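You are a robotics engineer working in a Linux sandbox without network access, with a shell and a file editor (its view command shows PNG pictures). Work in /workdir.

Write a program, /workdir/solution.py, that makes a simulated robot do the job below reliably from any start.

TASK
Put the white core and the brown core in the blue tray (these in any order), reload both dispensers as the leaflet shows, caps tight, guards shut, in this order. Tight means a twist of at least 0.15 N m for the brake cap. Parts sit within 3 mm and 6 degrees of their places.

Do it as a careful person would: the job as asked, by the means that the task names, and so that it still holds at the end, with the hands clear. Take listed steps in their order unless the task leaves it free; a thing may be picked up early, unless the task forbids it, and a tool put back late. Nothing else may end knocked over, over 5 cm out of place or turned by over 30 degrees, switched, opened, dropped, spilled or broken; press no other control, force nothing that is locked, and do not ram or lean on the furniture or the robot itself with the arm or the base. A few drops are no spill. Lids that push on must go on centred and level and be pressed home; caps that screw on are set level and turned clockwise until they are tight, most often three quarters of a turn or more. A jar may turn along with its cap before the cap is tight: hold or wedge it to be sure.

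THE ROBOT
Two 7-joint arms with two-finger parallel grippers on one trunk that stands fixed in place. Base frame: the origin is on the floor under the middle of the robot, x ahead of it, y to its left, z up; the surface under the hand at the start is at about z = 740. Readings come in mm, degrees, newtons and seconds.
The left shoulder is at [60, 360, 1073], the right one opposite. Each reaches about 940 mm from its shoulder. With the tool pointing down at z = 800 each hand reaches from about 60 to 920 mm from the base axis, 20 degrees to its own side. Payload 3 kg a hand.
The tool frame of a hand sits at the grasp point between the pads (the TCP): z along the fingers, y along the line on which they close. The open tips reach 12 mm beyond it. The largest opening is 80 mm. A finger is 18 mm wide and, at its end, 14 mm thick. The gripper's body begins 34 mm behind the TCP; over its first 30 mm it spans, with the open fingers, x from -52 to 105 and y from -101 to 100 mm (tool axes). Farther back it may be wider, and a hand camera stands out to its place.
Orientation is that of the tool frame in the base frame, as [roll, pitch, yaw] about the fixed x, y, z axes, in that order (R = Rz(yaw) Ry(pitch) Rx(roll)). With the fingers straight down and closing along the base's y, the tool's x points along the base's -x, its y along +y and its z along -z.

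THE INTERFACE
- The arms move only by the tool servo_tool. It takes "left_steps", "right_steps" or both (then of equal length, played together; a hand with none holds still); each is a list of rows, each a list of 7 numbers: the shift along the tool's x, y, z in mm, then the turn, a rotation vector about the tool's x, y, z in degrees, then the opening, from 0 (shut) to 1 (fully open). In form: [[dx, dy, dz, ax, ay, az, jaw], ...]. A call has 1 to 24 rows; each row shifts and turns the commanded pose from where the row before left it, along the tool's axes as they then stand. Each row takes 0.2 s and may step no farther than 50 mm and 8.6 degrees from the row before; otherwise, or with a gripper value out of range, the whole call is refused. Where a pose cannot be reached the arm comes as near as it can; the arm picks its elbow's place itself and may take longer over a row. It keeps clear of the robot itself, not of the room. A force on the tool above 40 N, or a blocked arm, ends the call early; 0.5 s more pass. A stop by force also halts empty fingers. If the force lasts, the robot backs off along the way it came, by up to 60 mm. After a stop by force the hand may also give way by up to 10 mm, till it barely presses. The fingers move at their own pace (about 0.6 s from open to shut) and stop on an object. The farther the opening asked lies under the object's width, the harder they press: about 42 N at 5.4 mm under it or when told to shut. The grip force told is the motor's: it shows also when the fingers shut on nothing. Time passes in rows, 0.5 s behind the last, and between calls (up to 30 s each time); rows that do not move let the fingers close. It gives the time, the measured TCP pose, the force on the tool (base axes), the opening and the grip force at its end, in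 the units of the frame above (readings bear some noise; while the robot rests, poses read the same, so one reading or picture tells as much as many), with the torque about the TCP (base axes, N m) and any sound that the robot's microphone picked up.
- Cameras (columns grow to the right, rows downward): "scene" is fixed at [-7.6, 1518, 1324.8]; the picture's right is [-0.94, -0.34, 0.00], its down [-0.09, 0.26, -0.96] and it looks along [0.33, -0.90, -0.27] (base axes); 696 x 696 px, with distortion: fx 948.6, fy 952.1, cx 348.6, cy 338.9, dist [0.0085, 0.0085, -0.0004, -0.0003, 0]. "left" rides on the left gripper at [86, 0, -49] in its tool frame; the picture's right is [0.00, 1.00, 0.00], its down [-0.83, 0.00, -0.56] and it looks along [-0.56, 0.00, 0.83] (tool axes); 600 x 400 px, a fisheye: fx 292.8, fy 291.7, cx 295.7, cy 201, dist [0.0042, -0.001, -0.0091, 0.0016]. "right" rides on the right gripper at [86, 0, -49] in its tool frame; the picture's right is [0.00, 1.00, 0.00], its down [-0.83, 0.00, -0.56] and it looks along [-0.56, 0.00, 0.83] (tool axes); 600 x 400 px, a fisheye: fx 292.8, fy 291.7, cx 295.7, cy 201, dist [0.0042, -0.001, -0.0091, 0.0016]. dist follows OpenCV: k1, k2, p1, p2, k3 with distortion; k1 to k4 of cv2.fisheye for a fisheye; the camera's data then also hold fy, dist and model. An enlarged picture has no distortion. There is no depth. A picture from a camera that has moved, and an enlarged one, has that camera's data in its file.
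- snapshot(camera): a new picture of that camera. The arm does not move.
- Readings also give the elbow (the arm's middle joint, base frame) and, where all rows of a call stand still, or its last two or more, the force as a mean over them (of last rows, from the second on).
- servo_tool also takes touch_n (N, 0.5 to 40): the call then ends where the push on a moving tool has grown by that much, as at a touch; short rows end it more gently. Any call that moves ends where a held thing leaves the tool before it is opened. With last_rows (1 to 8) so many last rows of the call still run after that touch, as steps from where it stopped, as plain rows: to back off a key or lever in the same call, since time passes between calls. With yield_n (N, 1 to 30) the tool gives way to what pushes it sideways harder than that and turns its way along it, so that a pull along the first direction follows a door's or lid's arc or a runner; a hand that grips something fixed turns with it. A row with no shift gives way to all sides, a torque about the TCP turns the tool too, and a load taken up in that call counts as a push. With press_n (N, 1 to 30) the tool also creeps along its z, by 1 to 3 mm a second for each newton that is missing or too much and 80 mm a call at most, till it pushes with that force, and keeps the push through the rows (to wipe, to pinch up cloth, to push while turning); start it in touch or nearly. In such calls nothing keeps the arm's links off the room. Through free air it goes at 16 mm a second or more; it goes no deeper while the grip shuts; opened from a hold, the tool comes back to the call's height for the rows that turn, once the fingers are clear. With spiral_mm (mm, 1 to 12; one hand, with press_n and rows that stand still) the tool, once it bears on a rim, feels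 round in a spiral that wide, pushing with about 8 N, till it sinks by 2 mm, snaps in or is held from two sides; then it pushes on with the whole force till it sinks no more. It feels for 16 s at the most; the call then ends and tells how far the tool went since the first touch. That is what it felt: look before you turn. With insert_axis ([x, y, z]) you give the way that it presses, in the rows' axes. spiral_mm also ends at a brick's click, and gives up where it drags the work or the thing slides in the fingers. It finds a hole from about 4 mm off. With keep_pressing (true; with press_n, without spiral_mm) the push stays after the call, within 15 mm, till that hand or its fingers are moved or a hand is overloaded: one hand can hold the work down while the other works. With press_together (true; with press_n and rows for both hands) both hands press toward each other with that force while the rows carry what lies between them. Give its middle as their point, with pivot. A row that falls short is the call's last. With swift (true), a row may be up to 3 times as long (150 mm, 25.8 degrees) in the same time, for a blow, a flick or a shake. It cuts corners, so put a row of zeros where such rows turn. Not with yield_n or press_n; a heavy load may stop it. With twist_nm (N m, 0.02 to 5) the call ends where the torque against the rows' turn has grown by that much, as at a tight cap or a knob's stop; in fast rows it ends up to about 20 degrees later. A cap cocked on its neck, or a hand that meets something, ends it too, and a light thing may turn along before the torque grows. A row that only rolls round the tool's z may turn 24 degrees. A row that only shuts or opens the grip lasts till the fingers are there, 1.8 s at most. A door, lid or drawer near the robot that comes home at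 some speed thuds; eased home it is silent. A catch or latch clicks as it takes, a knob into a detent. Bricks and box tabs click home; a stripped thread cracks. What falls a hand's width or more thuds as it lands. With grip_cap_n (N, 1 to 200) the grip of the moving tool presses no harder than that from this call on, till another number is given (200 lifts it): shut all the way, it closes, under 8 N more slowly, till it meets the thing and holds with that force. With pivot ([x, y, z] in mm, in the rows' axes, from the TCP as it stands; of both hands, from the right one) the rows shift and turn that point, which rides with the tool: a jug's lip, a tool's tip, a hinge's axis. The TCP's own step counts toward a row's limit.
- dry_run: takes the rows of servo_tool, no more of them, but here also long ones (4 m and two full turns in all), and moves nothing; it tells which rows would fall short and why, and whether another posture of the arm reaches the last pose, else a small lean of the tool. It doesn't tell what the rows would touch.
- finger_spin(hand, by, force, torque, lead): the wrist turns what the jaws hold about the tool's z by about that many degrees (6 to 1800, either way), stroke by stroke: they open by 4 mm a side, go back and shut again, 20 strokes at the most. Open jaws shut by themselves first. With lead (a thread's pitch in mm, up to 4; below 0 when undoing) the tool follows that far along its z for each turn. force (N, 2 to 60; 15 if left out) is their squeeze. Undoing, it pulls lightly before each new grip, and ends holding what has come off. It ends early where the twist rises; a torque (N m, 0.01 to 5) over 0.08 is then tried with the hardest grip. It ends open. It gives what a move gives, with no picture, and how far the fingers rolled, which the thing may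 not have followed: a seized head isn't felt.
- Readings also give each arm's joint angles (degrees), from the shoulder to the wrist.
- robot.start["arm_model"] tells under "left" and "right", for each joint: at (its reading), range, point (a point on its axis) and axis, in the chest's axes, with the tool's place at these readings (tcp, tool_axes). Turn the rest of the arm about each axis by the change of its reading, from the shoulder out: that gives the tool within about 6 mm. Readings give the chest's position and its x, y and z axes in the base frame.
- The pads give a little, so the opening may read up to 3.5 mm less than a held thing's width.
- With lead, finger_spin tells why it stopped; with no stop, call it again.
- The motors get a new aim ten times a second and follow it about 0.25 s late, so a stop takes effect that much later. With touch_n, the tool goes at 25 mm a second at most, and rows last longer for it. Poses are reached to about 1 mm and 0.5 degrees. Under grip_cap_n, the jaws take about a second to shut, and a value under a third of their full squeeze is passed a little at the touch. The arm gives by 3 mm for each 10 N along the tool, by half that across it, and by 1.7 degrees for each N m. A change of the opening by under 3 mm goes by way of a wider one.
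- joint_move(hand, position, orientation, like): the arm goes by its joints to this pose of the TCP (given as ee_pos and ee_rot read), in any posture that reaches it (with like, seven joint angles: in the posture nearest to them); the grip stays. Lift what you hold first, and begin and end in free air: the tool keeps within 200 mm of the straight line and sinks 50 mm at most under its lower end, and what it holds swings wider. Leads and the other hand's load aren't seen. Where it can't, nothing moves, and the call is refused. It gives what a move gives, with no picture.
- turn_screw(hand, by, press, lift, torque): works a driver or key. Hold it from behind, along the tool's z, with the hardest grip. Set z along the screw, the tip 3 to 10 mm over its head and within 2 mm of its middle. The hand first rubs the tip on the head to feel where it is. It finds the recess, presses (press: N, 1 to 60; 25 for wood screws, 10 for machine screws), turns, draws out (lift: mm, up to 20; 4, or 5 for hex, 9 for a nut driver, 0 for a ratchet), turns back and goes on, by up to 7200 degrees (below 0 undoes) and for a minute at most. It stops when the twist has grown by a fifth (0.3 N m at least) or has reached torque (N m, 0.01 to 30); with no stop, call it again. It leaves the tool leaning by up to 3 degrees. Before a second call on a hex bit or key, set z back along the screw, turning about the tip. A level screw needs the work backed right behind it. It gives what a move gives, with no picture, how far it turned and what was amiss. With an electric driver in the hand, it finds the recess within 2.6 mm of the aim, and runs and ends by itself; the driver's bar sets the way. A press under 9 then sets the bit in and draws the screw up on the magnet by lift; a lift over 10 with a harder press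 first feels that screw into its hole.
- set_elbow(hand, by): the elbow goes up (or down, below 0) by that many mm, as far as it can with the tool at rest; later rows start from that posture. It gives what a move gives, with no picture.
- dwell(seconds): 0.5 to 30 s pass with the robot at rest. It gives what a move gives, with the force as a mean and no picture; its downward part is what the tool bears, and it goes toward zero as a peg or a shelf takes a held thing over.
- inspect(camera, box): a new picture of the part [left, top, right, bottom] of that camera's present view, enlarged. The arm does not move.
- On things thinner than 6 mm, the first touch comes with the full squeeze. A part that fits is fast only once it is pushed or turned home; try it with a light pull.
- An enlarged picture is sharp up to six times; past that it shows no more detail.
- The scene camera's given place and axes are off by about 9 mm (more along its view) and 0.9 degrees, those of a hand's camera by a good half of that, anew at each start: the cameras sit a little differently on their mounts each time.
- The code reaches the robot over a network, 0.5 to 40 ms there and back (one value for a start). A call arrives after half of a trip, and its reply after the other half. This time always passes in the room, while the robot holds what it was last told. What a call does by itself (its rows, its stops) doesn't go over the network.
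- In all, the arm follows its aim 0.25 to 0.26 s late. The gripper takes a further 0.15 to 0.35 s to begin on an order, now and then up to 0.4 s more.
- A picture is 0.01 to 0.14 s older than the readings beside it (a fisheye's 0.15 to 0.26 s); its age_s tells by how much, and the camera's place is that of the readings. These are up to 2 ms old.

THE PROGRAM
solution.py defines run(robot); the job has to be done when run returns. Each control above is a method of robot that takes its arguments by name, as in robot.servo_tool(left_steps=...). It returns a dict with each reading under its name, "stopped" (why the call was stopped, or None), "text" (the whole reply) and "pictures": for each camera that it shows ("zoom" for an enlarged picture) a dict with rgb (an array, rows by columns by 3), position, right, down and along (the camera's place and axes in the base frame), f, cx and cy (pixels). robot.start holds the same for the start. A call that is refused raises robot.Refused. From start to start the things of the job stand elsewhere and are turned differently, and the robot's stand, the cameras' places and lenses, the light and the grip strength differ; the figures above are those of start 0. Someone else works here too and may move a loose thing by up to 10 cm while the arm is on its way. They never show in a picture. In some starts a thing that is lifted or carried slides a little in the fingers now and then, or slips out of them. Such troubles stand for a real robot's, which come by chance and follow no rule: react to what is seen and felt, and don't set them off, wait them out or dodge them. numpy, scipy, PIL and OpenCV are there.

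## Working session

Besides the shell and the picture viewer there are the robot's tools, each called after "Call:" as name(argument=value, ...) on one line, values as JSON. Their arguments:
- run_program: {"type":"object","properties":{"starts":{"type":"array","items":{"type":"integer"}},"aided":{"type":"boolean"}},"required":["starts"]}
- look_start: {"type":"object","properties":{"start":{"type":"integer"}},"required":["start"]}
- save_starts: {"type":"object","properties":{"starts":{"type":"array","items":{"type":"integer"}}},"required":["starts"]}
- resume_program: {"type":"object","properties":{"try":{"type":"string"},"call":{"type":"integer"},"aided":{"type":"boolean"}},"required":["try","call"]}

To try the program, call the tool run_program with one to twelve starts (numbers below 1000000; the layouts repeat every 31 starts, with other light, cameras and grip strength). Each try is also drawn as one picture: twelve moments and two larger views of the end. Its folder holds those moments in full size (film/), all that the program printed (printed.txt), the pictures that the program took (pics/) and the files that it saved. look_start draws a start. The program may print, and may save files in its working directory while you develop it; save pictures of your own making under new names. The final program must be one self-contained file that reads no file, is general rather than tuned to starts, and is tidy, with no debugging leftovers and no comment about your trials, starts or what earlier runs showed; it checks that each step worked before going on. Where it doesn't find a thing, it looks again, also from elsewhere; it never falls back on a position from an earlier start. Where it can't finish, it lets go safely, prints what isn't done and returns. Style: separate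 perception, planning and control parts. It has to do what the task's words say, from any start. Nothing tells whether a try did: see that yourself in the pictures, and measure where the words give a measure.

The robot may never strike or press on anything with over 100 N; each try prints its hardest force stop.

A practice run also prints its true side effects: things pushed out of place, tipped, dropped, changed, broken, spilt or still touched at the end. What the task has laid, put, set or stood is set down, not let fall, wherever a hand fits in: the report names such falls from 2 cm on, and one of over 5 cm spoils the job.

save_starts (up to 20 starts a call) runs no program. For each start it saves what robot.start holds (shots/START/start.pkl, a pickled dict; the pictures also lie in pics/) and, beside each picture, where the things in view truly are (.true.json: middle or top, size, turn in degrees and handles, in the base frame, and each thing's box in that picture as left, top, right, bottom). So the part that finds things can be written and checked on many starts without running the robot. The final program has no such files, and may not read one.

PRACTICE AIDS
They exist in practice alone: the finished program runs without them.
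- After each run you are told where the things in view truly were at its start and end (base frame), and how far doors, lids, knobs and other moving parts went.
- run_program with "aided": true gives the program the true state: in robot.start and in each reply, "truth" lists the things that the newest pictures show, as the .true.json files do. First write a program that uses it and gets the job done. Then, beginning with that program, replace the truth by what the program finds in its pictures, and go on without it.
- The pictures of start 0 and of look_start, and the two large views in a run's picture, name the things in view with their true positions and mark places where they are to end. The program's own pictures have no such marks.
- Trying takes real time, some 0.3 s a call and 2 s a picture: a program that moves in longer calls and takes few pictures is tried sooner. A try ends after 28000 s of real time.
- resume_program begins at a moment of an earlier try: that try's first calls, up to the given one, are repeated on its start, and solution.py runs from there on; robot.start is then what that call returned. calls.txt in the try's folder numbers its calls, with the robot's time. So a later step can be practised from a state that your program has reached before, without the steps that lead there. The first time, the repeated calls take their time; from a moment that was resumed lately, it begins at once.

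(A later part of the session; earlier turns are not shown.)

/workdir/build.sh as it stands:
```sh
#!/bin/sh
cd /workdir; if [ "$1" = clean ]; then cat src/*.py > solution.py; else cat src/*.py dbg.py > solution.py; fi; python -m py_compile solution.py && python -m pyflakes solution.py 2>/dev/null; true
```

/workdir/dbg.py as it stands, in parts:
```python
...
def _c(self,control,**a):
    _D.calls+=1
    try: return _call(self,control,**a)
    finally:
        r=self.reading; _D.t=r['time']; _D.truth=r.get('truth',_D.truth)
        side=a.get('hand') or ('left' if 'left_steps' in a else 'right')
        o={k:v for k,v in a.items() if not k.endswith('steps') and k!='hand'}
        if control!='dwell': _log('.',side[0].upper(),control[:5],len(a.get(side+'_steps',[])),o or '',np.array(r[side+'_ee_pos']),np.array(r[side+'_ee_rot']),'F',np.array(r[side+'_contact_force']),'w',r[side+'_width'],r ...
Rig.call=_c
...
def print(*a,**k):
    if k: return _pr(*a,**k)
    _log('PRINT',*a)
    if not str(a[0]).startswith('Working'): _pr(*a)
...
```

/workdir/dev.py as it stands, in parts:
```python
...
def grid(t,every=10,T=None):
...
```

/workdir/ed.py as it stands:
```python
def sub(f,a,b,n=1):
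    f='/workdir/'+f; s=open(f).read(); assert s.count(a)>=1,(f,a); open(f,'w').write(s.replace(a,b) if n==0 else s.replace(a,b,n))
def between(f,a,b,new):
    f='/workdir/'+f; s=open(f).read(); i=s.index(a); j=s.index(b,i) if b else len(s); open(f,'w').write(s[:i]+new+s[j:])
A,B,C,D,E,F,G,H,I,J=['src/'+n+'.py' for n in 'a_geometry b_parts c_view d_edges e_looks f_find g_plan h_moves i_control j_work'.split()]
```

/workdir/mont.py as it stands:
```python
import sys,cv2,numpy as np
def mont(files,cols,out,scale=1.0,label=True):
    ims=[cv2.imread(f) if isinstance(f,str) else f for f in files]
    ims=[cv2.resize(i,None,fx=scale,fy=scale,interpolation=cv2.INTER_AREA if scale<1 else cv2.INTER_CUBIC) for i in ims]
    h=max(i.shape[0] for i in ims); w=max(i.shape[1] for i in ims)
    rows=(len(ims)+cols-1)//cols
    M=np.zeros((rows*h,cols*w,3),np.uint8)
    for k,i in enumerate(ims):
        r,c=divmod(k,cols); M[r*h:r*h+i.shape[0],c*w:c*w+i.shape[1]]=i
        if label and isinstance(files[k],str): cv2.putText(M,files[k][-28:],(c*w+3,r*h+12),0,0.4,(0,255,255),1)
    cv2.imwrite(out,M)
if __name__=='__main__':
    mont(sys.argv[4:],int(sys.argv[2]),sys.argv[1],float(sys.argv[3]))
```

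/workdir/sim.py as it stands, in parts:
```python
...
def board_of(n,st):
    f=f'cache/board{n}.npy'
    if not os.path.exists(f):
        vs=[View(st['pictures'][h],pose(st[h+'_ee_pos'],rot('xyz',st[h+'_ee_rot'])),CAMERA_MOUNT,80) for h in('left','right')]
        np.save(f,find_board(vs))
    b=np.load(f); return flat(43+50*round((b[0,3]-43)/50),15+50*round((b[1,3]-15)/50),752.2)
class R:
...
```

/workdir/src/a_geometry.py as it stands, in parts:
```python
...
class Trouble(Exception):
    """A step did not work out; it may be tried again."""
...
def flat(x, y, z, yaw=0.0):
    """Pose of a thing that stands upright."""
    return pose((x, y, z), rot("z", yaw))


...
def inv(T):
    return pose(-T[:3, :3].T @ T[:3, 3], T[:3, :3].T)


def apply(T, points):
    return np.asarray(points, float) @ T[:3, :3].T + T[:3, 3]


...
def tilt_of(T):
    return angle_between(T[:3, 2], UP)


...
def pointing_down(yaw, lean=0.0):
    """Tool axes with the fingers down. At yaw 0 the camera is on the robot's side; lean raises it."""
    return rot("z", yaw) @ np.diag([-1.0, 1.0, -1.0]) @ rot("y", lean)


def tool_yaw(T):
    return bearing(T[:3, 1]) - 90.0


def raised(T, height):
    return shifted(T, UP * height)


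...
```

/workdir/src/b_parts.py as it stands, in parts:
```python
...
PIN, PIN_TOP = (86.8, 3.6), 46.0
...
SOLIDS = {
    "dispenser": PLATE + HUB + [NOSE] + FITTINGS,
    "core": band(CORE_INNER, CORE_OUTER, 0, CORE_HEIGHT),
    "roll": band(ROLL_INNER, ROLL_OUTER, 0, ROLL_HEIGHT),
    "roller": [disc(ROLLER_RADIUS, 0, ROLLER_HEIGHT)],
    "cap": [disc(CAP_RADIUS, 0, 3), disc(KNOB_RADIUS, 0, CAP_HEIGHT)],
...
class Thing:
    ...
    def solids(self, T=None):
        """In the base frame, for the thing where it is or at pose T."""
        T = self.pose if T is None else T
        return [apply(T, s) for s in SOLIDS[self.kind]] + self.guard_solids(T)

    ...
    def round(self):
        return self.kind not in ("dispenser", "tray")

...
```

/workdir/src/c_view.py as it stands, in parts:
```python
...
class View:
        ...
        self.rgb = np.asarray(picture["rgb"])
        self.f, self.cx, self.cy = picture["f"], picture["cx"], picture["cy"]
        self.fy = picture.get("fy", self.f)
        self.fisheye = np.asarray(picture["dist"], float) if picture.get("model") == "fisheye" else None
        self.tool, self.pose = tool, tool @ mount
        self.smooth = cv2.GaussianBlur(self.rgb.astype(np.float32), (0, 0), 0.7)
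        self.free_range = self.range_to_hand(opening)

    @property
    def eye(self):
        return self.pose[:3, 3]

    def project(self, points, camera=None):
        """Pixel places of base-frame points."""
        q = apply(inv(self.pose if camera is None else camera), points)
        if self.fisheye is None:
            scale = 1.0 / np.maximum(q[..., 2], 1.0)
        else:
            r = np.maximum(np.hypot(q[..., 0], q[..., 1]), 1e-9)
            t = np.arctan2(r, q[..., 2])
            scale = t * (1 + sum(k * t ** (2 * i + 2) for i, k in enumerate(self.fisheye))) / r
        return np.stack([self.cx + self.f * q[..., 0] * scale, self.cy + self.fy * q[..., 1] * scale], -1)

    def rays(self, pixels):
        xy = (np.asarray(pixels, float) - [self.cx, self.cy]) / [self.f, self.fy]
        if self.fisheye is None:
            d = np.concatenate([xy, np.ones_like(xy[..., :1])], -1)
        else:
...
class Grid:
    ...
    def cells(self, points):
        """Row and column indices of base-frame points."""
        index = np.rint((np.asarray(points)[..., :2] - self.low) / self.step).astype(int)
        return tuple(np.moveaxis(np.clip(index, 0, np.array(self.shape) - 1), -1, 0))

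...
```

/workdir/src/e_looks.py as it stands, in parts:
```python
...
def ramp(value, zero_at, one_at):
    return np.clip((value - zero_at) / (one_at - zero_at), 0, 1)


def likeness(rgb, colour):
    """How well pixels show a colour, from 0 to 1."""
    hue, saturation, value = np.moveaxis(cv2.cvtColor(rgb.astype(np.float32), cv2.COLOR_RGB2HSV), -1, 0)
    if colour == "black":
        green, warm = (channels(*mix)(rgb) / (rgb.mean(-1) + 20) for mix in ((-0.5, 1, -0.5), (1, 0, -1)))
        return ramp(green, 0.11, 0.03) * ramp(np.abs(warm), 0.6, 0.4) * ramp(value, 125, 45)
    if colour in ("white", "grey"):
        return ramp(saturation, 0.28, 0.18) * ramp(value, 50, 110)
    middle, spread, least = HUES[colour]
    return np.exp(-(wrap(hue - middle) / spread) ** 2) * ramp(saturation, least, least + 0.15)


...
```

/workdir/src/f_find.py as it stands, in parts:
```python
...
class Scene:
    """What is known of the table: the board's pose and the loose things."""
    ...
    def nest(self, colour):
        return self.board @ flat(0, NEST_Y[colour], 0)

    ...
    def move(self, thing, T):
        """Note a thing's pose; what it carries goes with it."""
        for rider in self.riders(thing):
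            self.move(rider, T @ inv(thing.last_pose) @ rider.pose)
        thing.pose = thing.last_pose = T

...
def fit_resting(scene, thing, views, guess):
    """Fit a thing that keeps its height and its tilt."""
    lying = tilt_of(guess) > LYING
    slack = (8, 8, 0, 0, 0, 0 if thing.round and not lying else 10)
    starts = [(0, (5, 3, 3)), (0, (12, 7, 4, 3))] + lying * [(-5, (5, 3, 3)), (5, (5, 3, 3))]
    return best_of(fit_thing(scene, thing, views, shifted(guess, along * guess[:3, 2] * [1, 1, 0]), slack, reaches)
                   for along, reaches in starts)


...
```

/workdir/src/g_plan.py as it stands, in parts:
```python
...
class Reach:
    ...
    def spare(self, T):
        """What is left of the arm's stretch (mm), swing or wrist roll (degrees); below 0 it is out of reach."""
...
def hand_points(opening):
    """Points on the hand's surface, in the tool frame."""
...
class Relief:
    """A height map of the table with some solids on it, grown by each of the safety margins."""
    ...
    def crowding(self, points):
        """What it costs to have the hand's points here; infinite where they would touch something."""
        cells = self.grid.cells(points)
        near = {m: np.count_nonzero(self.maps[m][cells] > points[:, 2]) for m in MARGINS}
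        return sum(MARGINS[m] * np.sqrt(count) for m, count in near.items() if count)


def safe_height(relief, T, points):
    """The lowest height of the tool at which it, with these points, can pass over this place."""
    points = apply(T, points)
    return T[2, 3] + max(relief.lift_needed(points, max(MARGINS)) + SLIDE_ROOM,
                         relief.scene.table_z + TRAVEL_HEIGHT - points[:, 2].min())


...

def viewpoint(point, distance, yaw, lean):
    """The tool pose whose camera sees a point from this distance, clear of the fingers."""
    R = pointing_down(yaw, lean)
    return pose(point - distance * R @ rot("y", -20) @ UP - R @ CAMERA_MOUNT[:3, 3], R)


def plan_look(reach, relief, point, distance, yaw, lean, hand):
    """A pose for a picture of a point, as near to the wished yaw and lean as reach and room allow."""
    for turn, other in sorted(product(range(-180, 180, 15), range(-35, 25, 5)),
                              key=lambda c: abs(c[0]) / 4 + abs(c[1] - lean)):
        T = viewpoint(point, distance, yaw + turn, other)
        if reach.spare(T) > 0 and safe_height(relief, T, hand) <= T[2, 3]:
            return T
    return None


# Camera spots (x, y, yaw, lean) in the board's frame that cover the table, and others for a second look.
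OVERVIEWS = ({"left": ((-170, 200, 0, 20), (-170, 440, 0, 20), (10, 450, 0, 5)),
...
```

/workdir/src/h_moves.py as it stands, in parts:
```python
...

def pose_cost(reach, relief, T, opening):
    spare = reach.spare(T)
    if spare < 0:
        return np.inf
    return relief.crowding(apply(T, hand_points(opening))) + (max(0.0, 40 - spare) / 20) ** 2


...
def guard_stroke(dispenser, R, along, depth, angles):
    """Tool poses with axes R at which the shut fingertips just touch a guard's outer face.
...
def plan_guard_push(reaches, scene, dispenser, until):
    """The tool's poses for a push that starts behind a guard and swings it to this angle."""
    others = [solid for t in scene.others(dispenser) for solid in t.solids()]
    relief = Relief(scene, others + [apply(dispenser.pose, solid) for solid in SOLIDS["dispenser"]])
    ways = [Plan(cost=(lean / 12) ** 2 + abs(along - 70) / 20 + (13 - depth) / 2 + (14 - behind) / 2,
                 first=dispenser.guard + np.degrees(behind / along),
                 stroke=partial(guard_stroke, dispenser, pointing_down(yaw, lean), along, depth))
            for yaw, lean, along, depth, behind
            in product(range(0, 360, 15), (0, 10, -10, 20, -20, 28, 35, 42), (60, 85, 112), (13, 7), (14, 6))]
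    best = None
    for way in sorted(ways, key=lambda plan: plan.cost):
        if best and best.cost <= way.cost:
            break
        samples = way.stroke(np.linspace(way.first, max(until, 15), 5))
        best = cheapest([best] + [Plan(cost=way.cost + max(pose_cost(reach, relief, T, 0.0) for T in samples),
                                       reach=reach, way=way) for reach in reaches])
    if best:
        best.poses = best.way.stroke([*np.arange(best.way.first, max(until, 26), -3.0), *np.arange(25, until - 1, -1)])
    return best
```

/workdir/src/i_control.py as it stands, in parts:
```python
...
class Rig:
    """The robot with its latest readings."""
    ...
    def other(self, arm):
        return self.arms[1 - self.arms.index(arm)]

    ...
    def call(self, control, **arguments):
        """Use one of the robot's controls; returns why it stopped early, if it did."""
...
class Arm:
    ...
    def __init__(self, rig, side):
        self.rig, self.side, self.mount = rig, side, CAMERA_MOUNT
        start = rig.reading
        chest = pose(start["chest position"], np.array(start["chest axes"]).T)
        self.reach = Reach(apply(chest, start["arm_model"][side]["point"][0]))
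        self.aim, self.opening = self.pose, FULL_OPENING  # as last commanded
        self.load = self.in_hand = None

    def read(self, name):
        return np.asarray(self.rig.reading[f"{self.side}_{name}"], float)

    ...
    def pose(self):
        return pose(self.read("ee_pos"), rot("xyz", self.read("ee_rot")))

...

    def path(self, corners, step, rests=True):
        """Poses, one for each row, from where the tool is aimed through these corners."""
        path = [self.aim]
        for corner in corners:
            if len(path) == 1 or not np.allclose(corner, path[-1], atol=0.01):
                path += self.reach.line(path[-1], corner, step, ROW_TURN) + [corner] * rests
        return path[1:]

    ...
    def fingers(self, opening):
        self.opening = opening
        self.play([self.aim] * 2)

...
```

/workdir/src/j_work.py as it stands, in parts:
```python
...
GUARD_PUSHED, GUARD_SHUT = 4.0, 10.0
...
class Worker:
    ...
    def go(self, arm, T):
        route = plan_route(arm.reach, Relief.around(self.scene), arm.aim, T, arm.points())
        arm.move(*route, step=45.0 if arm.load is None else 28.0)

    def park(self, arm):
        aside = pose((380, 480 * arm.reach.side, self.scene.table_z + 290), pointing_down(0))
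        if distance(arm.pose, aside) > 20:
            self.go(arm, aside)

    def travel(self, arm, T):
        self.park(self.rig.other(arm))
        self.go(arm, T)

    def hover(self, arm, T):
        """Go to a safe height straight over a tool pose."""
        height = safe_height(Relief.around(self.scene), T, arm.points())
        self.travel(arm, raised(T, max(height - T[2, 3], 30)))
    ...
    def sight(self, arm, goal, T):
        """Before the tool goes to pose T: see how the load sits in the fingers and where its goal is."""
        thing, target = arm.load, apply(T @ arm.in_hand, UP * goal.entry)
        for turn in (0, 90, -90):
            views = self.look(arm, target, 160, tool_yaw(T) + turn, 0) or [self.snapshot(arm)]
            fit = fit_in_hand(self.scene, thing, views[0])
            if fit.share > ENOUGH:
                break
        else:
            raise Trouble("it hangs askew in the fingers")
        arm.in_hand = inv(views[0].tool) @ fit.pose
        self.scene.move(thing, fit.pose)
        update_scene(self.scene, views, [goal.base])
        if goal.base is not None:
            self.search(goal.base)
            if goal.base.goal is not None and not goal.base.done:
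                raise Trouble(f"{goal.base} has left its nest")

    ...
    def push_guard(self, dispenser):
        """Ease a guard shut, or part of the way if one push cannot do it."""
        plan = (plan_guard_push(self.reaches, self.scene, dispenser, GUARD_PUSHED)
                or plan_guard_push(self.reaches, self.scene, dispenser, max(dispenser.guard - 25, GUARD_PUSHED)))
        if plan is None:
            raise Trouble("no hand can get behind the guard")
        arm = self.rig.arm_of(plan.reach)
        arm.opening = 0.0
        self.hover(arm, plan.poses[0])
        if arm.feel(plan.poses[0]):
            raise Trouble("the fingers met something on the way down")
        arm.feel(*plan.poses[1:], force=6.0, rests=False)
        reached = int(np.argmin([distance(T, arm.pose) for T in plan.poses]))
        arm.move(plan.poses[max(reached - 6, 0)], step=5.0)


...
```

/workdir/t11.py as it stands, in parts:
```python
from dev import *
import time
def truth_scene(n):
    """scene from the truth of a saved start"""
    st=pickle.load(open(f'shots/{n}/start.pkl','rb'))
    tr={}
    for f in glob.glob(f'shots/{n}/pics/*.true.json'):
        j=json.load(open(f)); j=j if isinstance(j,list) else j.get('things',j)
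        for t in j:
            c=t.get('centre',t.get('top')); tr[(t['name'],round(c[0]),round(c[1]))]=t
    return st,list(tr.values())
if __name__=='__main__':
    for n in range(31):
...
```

View /workdir/v/a.png

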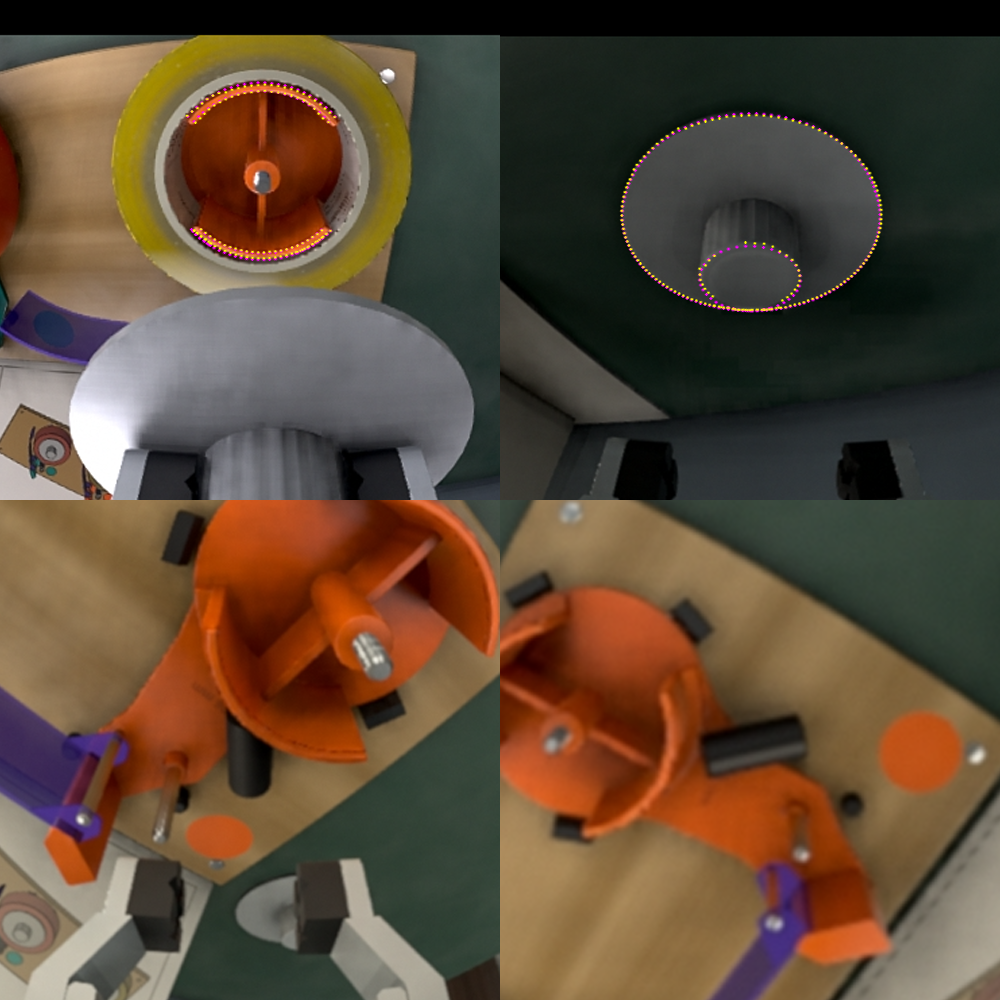

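```bash
cd /workdir; export OMP_NUM_THREADS=1 OPENBLAS_NUM_THREADS=1; python - <<'EOF'
from ed import *
sub(F,'''    slack = (8, 8, 0, 0, 0, 0 if thing.round and not lying else 10)
''','''    slack = (8, 8, 0, 0, 0, 0 if thing.round and not lying else 0.7 if thing.done else 10)
''')
sub(E,'ramp(value, 50, 110)','ramp(value, 35, 80)')
sub(I,'''        self.load = self.in_hand = None
''','''        self.load = self.in_hand = None
        self.upright_posture = [float(angle) for angle in self.read("joint angles")]
''')
sub(I,'''    def path(self, corners''','''    @property
    def wound(self):
        """Whether the upper arm has twisted so far that its joints may come to their ends."""
        return abs(self.read("joint angles")[2]) > 55

    def unwind(self):
        """Bring the elbow back up; the tool swings about, so it has to be in free air."""
        self.rig.call("joint_move", hand=self.side, position=self.read("ee_pos").tolist(),
                      orientation=self.read("ee_rot").tolist(), like=self.upright_posture)
        self.aim = self.pose

    def path(self, corners''')
sub(J,'''            self.go(arm, aside)

    def travel(self, arm, T):
        self.park(self.rig.other(arm))
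''','''            self.go(arm, aside)
        if arm.wound and arm.load is None:
            arm.unwind()

    def travel(self, arm, T):
        self.park(self.rig.other(arm))
        if arm.wound and arm.load is None:
            self.park(arm)
''')
sub('dbg.py',''''w',r[side+'_width'],''',''''w',r[side+'_width'],'J',np.array(r[side+'_joint angles'])[:3].astype(int),''')
EOF
cat > t32.py <<'EOF'
from dev import *
from t11 import truth_scene
import sys; sys.argv=sys.argv[:1]
from sim import board_of,R
for n in (21,2,3,17):
    st,tr=truth_scene(n); R.start=st; rig=Rig(R); sc=Scene(board_of(n,st)); print(n,sc.board[:2,3])
    for d,roll,cap,rl in zip(sc.dispensers,sc.rolls,sc.caps,sc.rollers):
        sc.move(d,sc.nest(d.colour)); sc.move(roll,d.pose@flat(0,0,12)); sc.move(cap,d.pose@flat(0,0,47)); sc.move(rl,d.pose@flat(*PIN,12))
    for k in (0,1):
        d=sc.dispensers[k]
        out=[]
        for g in (70,78,86,95):
            d.guard=g; p=plan_guard_push([a.reach for a in rig.arms],sc,d,4)
            q=p or plan_guard_push([a.reach for a in rig.arms],sc,d,g-25)
            out.append(f'{g}: '+('NONE' if q is None else f'{"" if p else "part "}c{q.cost:.0f} s{q.reach.side:+.0f} lean{180-tilt_of(q.poses[0]):.0f} yaw{tool_yaw(q.poses[0]):.0f} {q.way.stroke.args[2:]} sp{q.reach.spare(q.poses[0]):.0f}'))
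        print('  ',d.colour,out,flush=True); d.guard=5
EOF
python t32.py; ls cache/board*.npy | wc -l; python - <<'EOF'
import numpy as np,glob,collections
print(collections.Counter((int(43+50*round((b[0,3]-43)/50)),int(15+50*round((b[1,3]-15)/50))) for b in map(np.load,glob.glob('/workdir/cache/board*.npy'))))
EOF
```

```text
21 [793. -85.]
   teal ['70: c9 s-1 lean28 yaw-180 (112, 13) sp15', '78: c11 s-1 lean28 yaw-180 (112, 13) sp2', '86: c17 s-1 lean35 yaw-180 (112, 7) sp5', '95: c24 s-1 lean42 yaw-180 (112, 7) sp6']
   orange ['70: NONE', '78: NONE', '86: NONE', '95: NONE']
2 [743. -85.]
   teal ['70: c4 s-1 lean20 yaw0 (85, 13) sp35', '78: c4 s-1 lean20 yaw15 (85, 13) sp23', '86: c5 s-1 lean20 yaw15 (85, 13) sp14', '95: c8 s-1 lean20 yaw15 (60, 13) sp1']
   orange ['70: c10 s+1 lean28 yaw-195 (60, 13) sp1', '78: c12 s+1 lean35 yaw-195 (60, 13) sp7', '86: c13 s+1 lean35 yaw-195 (60, 13) sp3', '95: c14 s+1 lean35 yaw-195 (60, 13) sp1']
3 [743. -85.]
   teal ['70: c4 s-1 lean20 yaw0 (85, 13) sp35', '78: c4 s-1 lean20 yaw15 (85, 13) sp23', '86: c5 s-1 lean20 yaw15 (85, 13) sp14', '95: c8 s-1 lean20 yaw15 (60, 13) sp1']
   orange ['70: c10 s+1 lean28 yaw-195 (60, 13) sp1', '78: c12 s+1 lean35 yaw-195 (60, 13) sp7', '86: c13 s+1 lean35 yaw-195 (60, 13) sp3', '95: c14 s+1 lean35 yaw-195 (60, 13) sp1']
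17 [743. -35.]
   teal ['70: c4 s-1 lean20 yaw0 (85, 13) sp23', '78: c6 s-1 lean20 yaw15 (85, 13) sp12', '86: c7 s-1 lean20 yaw15 (85, 13) sp2', '95: c10 s-1 lean28 yaw-165 (60, 13) sp4']
   orange ['70: c7 s+1 lean20 yaw-15 (60, 13) sp1', '78: c8 s+1 lean28 yaw-195 (60, 13) sp11', '86: c9 s+1 lean28 yaw-195 (60, 13) sp8', '95: c10 s+1 lean28 yaw-180 (60, 13) sp3']
31
Counter({(643, -85): 6, (643, -35): 4, (543, -85): 4, (693, 15): 4, (593, -135): 3, (743, -85): 2, (693, -35): 2, (693, -85): 2, (793, -85): 1, (643, -135): 1, (693, 65): 1, (743, -35): 1})
```

```bash
cd /workdir; export OMP_NUM_THREADS=1 OPENBLAS_NUM_THREADS=1; cat > t33.py <<'EOF'
from dev import *
from t11 import truth_scene
import sys; sys.argv=sys.argv[:1]
from sim import board_of,R
n=21
st,tr=truth_scene(n); R.start=st; rig=Rig(R); sc=Scene(board_of(n,st))
for d,roll,cap,rl in zip(sc.dispensers,sc.rolls,sc.caps,sc.rollers):
    sc.move(d,sc.nest(d.colour)); sc.move(roll,d.pose@flat(0,0,12)); sc.move(cap,d.pose@flat(0,0,47)); sc.move(rl,d.pose@flat(*PIN,12))
sc.dispensers[0].guard=5; d=sc.dispensers[1]
others = [solid for t in sc.others(d) for solid in t.solids()]
relief = Relief(sc, others + [apply(d.pose, solid) for solid in SOLIDS["dispenser"]])
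for lean in (20,28,35,42,48,-20,-28,-35):
  for along in (30,60,112,120):
    best=[]
    for yaw in range(0,360,5):
      for depth in (7,):
        T=guard_stroke(d,pointing_down(yaw,lean),along,depth,[70+np.degrees(6/along)])[0]
        for a in rig.arms: best.append((round(a.reach.spare(T)),a.side,yaw,T))
    best.sort(key=lambda b:-b[0])
    b=best[0]; ok=next((b for b in best[:40] if relief.crowding(apply(b[3],hand_points(0.)))<np.inf),None)
    print(lean,along,b[:3],b[3][:3,3].round(),'free:',ok and ok[:3])
EOF
python t33.py
```

```text
20 30 (-45, 'left', 160) [914.  59. 809.] free: (-45, 'left', 160)
20 60 (-53, 'left', 165) [910.  26. 809.] free: (-53, 'left', 165)
20 112 (-45, 'right', 190) [901. -28. 809.] free: (-45, 'right', 190)
20 120 (-39, 'right', 185) [896. -36. 809.] free: (-39, 'right', 185)
28 30 (-26, 'left', 165) [912.  59. 810.] free: (-26, 'left', 165)
28 60 (-35, 'left', 160) [910.  26. 810.] free: (-35, 'left', 160)
28 112 (-27, 'right', 185) [899. -28. 810.] free: (-27, 'right', 185)
28 120 (-20, 'right', 190) [896. -36. 810.] free: (-20, 'right', 190)
35 30 (-14, 'left', 160) [912.  59. 810.] free: (-14, 'left', 160)
35 60 (-22, 'left', 165) [908.  26. 810.] free: (-22, 'left', 165)
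35 112 (-14, 'right', 190) [899. -28. 810.] free: (-14, 'right', 190)
35 120 (-8, 'right', 185) [894. -36. 810.] free: (-8, 'right', 185)
42 30 (-5, 'left', 165) [910.  58. 810.] free: (-5, 'left', 165)
42 60 (-13, 'left', 165) [906.  26. 810.] free: (-13, 'left', 165)
42 112 (-5, 'right', 190) [898. -28. 810.] free: (-5, 'right', 190)
42 120 (1, 'right', 185) [893. -36. 810.] free: (1, 'right', 185)
48 30 (-47, 'left', 125) [947.  66. 809.] free: None
48 60 (-61, 'left', 130) [956.  31. 809.] free: None
48 112 (-44, 'right', 225) [940. -25. 809.] free: (-45, 'right', 215)
48 120 (-42, 'right', 220) [942. -33. 809.] free: (-43, 'right', 210)
-20 30 (-45, 'left', 0) [910.  58. 809.] free: (-45, 'left', 0)
-20 60 (-53, 'left', 345) [910.  26. 809.] free: (-53, 'left', 345)
-20 112 (-45, 'right', 10) [901. -28. 809.] free: (-45, 'right', 10)
-20 120 (-39, 'right', 5) [896. -36. 809.] free: (-39, 'right', 5)
-28 30 (-70, 'left', 280) [916.  59. 810.] free: None
-28 60 (-85, 'left', 275) [915.  27. 810.] free: None
-28 112 (-76, 'right', 85) [906. -27. 810.] free: None
-28 120 (-73, 'right', 85) [906. -35. 810.] free: None
-35 30 (-63, 'left', 280) [916.  59. 817.] free: None
-35 60 (-79, 'left', 275) [915.  27. 817.] free: None
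-35 112 (-70, 'right', 85) [906. -27. 817.] free: None
-35 120 (-66, 'right', 90) [896. -36. 817.] free: None
```

```bash
cd /workdir; export OMP_NUM_THREADS=1 OPENBLAS_NUM_THREADS=1; python - <<'EOF'
from ed import *
sub(A,'''def raised(T, height):''','''def tool_lean(T):
    return float(np.degrees(np.arcsin(T[2, 0])))


def raised(T, height):''')
between(G,'def plan_look','# Camera spots','''def plan_look(reach, relief, point, span, yaw, lean, hand):
    """A pose for a picture of a point, as near to the wished span, yaw and lean as reach and room allow."""
    for turn, tip, back in sorted(product(range(-180, 180, 15), range(-60, 61, 5), (0, 20, 40)),
                                  key=lambda c: abs(c[0]) / 4 + abs(c[1]) + c[2] / 10):
        T = viewpoint(point, span + back, yaw + turn, lean + tip)
        if -36 < lean + tip < 42 and reach.spare(T) > 0 and safe_height(relief, T, hand) <= T[2, 3]:
            return T
    return None


''')
sub(G,'''def viewpoint(point, distance, yaw, lean):
    """The tool pose whose camera sees a point from this distance, clear of the fingers."""''','''def viewpoint(point, span, yaw, lean):
    """The tool pose whose camera sees a point from `span` away, clear of the fingers."""''')
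sub(G,'point - distance * R @','point - span * R @')
sub(J,'tool_yaw(T) + turn, 0) or','tool_yaw(T) + turn, tool_lean(T)) or')
sub(H,'(60, 85, 112), (13, 7), (14, 6))]','(60, 85, 112, 120), (13, 7), (14, 6))]')
sub(H,'''def pose_cost(reach, relief, T, opening):
    spare = reach.spare(T)
    if spare < 0:''','''def pose_cost(reach, relief, T, opening, least_spare=0.0):
    spare = reach.spare(T)
    if spare < least_spare:''')
sub(H,'max(pose_cost(reach, relief, T, 0.0) for T in samples)','max(pose_cost(reach, relief, T, 0.0, -4) for T in samples)')
EOF
sed -i 's/for n in (21,2,3,17)/for n in (21,)/; s/(70,78,86,95)/(66,70,73,76)/' t32.py; time python t32.py; ./build.sh
```

```text
21 [793. -85.]
   teal ['66: c8 s-1 lean20 yaw0 (120, 13) sp10', '70: c9 s-1 lean20 yaw0 (120, 13) sp2', '73: c10 s-1 lean28 yaw-180 (120, 13) sp14', '76: c10 s-1 lean28 yaw-180 (120, 13) sp9']
   orange ['66: part c25 s-1 lean42 yaw-165 (112, 7) sp1', '70: NONE', '73: NONE', '76: NONE']
real	0m32.470s
user	0m32.134s
sys	0m0.220s
```

```bash
cd /workdir; export OMP_NUM_THREADS=1 OPENBLAS_NUM_THREADS=1; sed -n '1,11p' t33.py > t34.py; cat >> t34.py <<'EOF'
a=rig.arms[1]
for lean in (35,42,45):
  for along in (112,120):
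   for yaw in (180,195):
    P=guard_stroke(d,pointing_down(yaw,lean),along,7,[70+np.degrees(6/along),66,60,52,45])
    print(lean,along,yaw,[(round(a.reach.spare(T)),round(relief.crowding(apply(T,hand_points(0.))),0)) for T in P])
T=guard_stroke(d,pointing_down(180,42),120,7,[60])[0]; p=apply(T,hand_points(0.)); bad=relief.maps[2][relief.grid.cells(p)]>p[:,2]
print(hand_points(0.)[bad][:8],apply(inv(sc.board),p[bad])[:8])
EOF
python t34.py
```

```text
35 112 180 [(-16, 0), (-5, 0), (5, 0), (16, 0), (26, np.float64(0.0))]
35 112 195 [(-14, 0), (-2, 0), (8, np.float64(0.0)), (16, np.float64(0.0)), (17, np.float64(0.0))]
35 120 180 [(-9, 0), (2, 0), (12, 0), (25, np.float64(0.0)), (34, np.float64(inf))]
35 120 195 [(-8, 0), (5, np.float64(0.0)), (15, np.float64(inf)), (16, np.float64(inf)), (16, np.float64(2.0))]
42 112 180 [(-7, np.float64(0.0)), (4, np.float64(0.0)), (14, np.float64(0.0)), (25, np.float64(0.0)), (34, np.float64(inf))]
42 112 195 [(-5, np.float64(0.0)), (6, np.float64(0.0)), (15, np.float64(2.0)), (16, np.float64(1.0)), (17, np.float64(0.0))]
42 120 180 [(0, np.float64(0.0)), (11, np.float64(0.0)), (21, np.float64(0.0)), (33, np.float64(1.0)), (34, np.float64(inf))]
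42 120 195 [(1, np.float64(0.0)), (13, np.float64(3.0)), (15, np.float64(inf)), (16, np.float64(inf)), (17, np.float64(2.0))]
45 112 180 [(-6, np.float64(0.0)), (5, np.float64(2.0)), (15, np.float64(2.0)), (26, np.float64(2.0)), (35, np.float64(inf))]
45 112 195 [(-5, np.float64(1.0)), (7, np.float64(3.0)), (16, np.float64(3.0)), (16, np.float64(3.0)), (17, np.float64(3.0))]
45 120 180 [(0, np.float64(2.0)), (12, np.float64(2.0)), (22, np.float64(2.0)), (34, np.float64(3.0)), (35, np.float64(inf))]
45 120 195 [(1, np.float64(3.0)), (14, np.float64(inf)), (15, np.float64(inf)), (16, np.float64(inf)), (17, np.float64(4.0))]
[] []
```

```bash
cd /workdir; python - <<'EOF'
from ed import *
sub(J,'''        plan = (plan_guard_push(self.reaches, self.scene, dispenser, GUARD_PUSHED)
                or plan_guard_push(self.reaches, self.scene, dispenser, max(dispenser.guard - 25, GUARD_PUSHED)))
        if plan is None:
            raise Trouble("no hand can get behind the guard")
''','''        for stroke in (180, 25, 10):
            if plan := plan_guard_push(self.reaches, self.scene, dispenser, max(dispenser.guard - stroke, GUARD_PUSHED)):
                break
        else:
            raise Trouble("no hand can get behind the guard")
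''')
EOF
./build.sh
```

```text
(no output)
```

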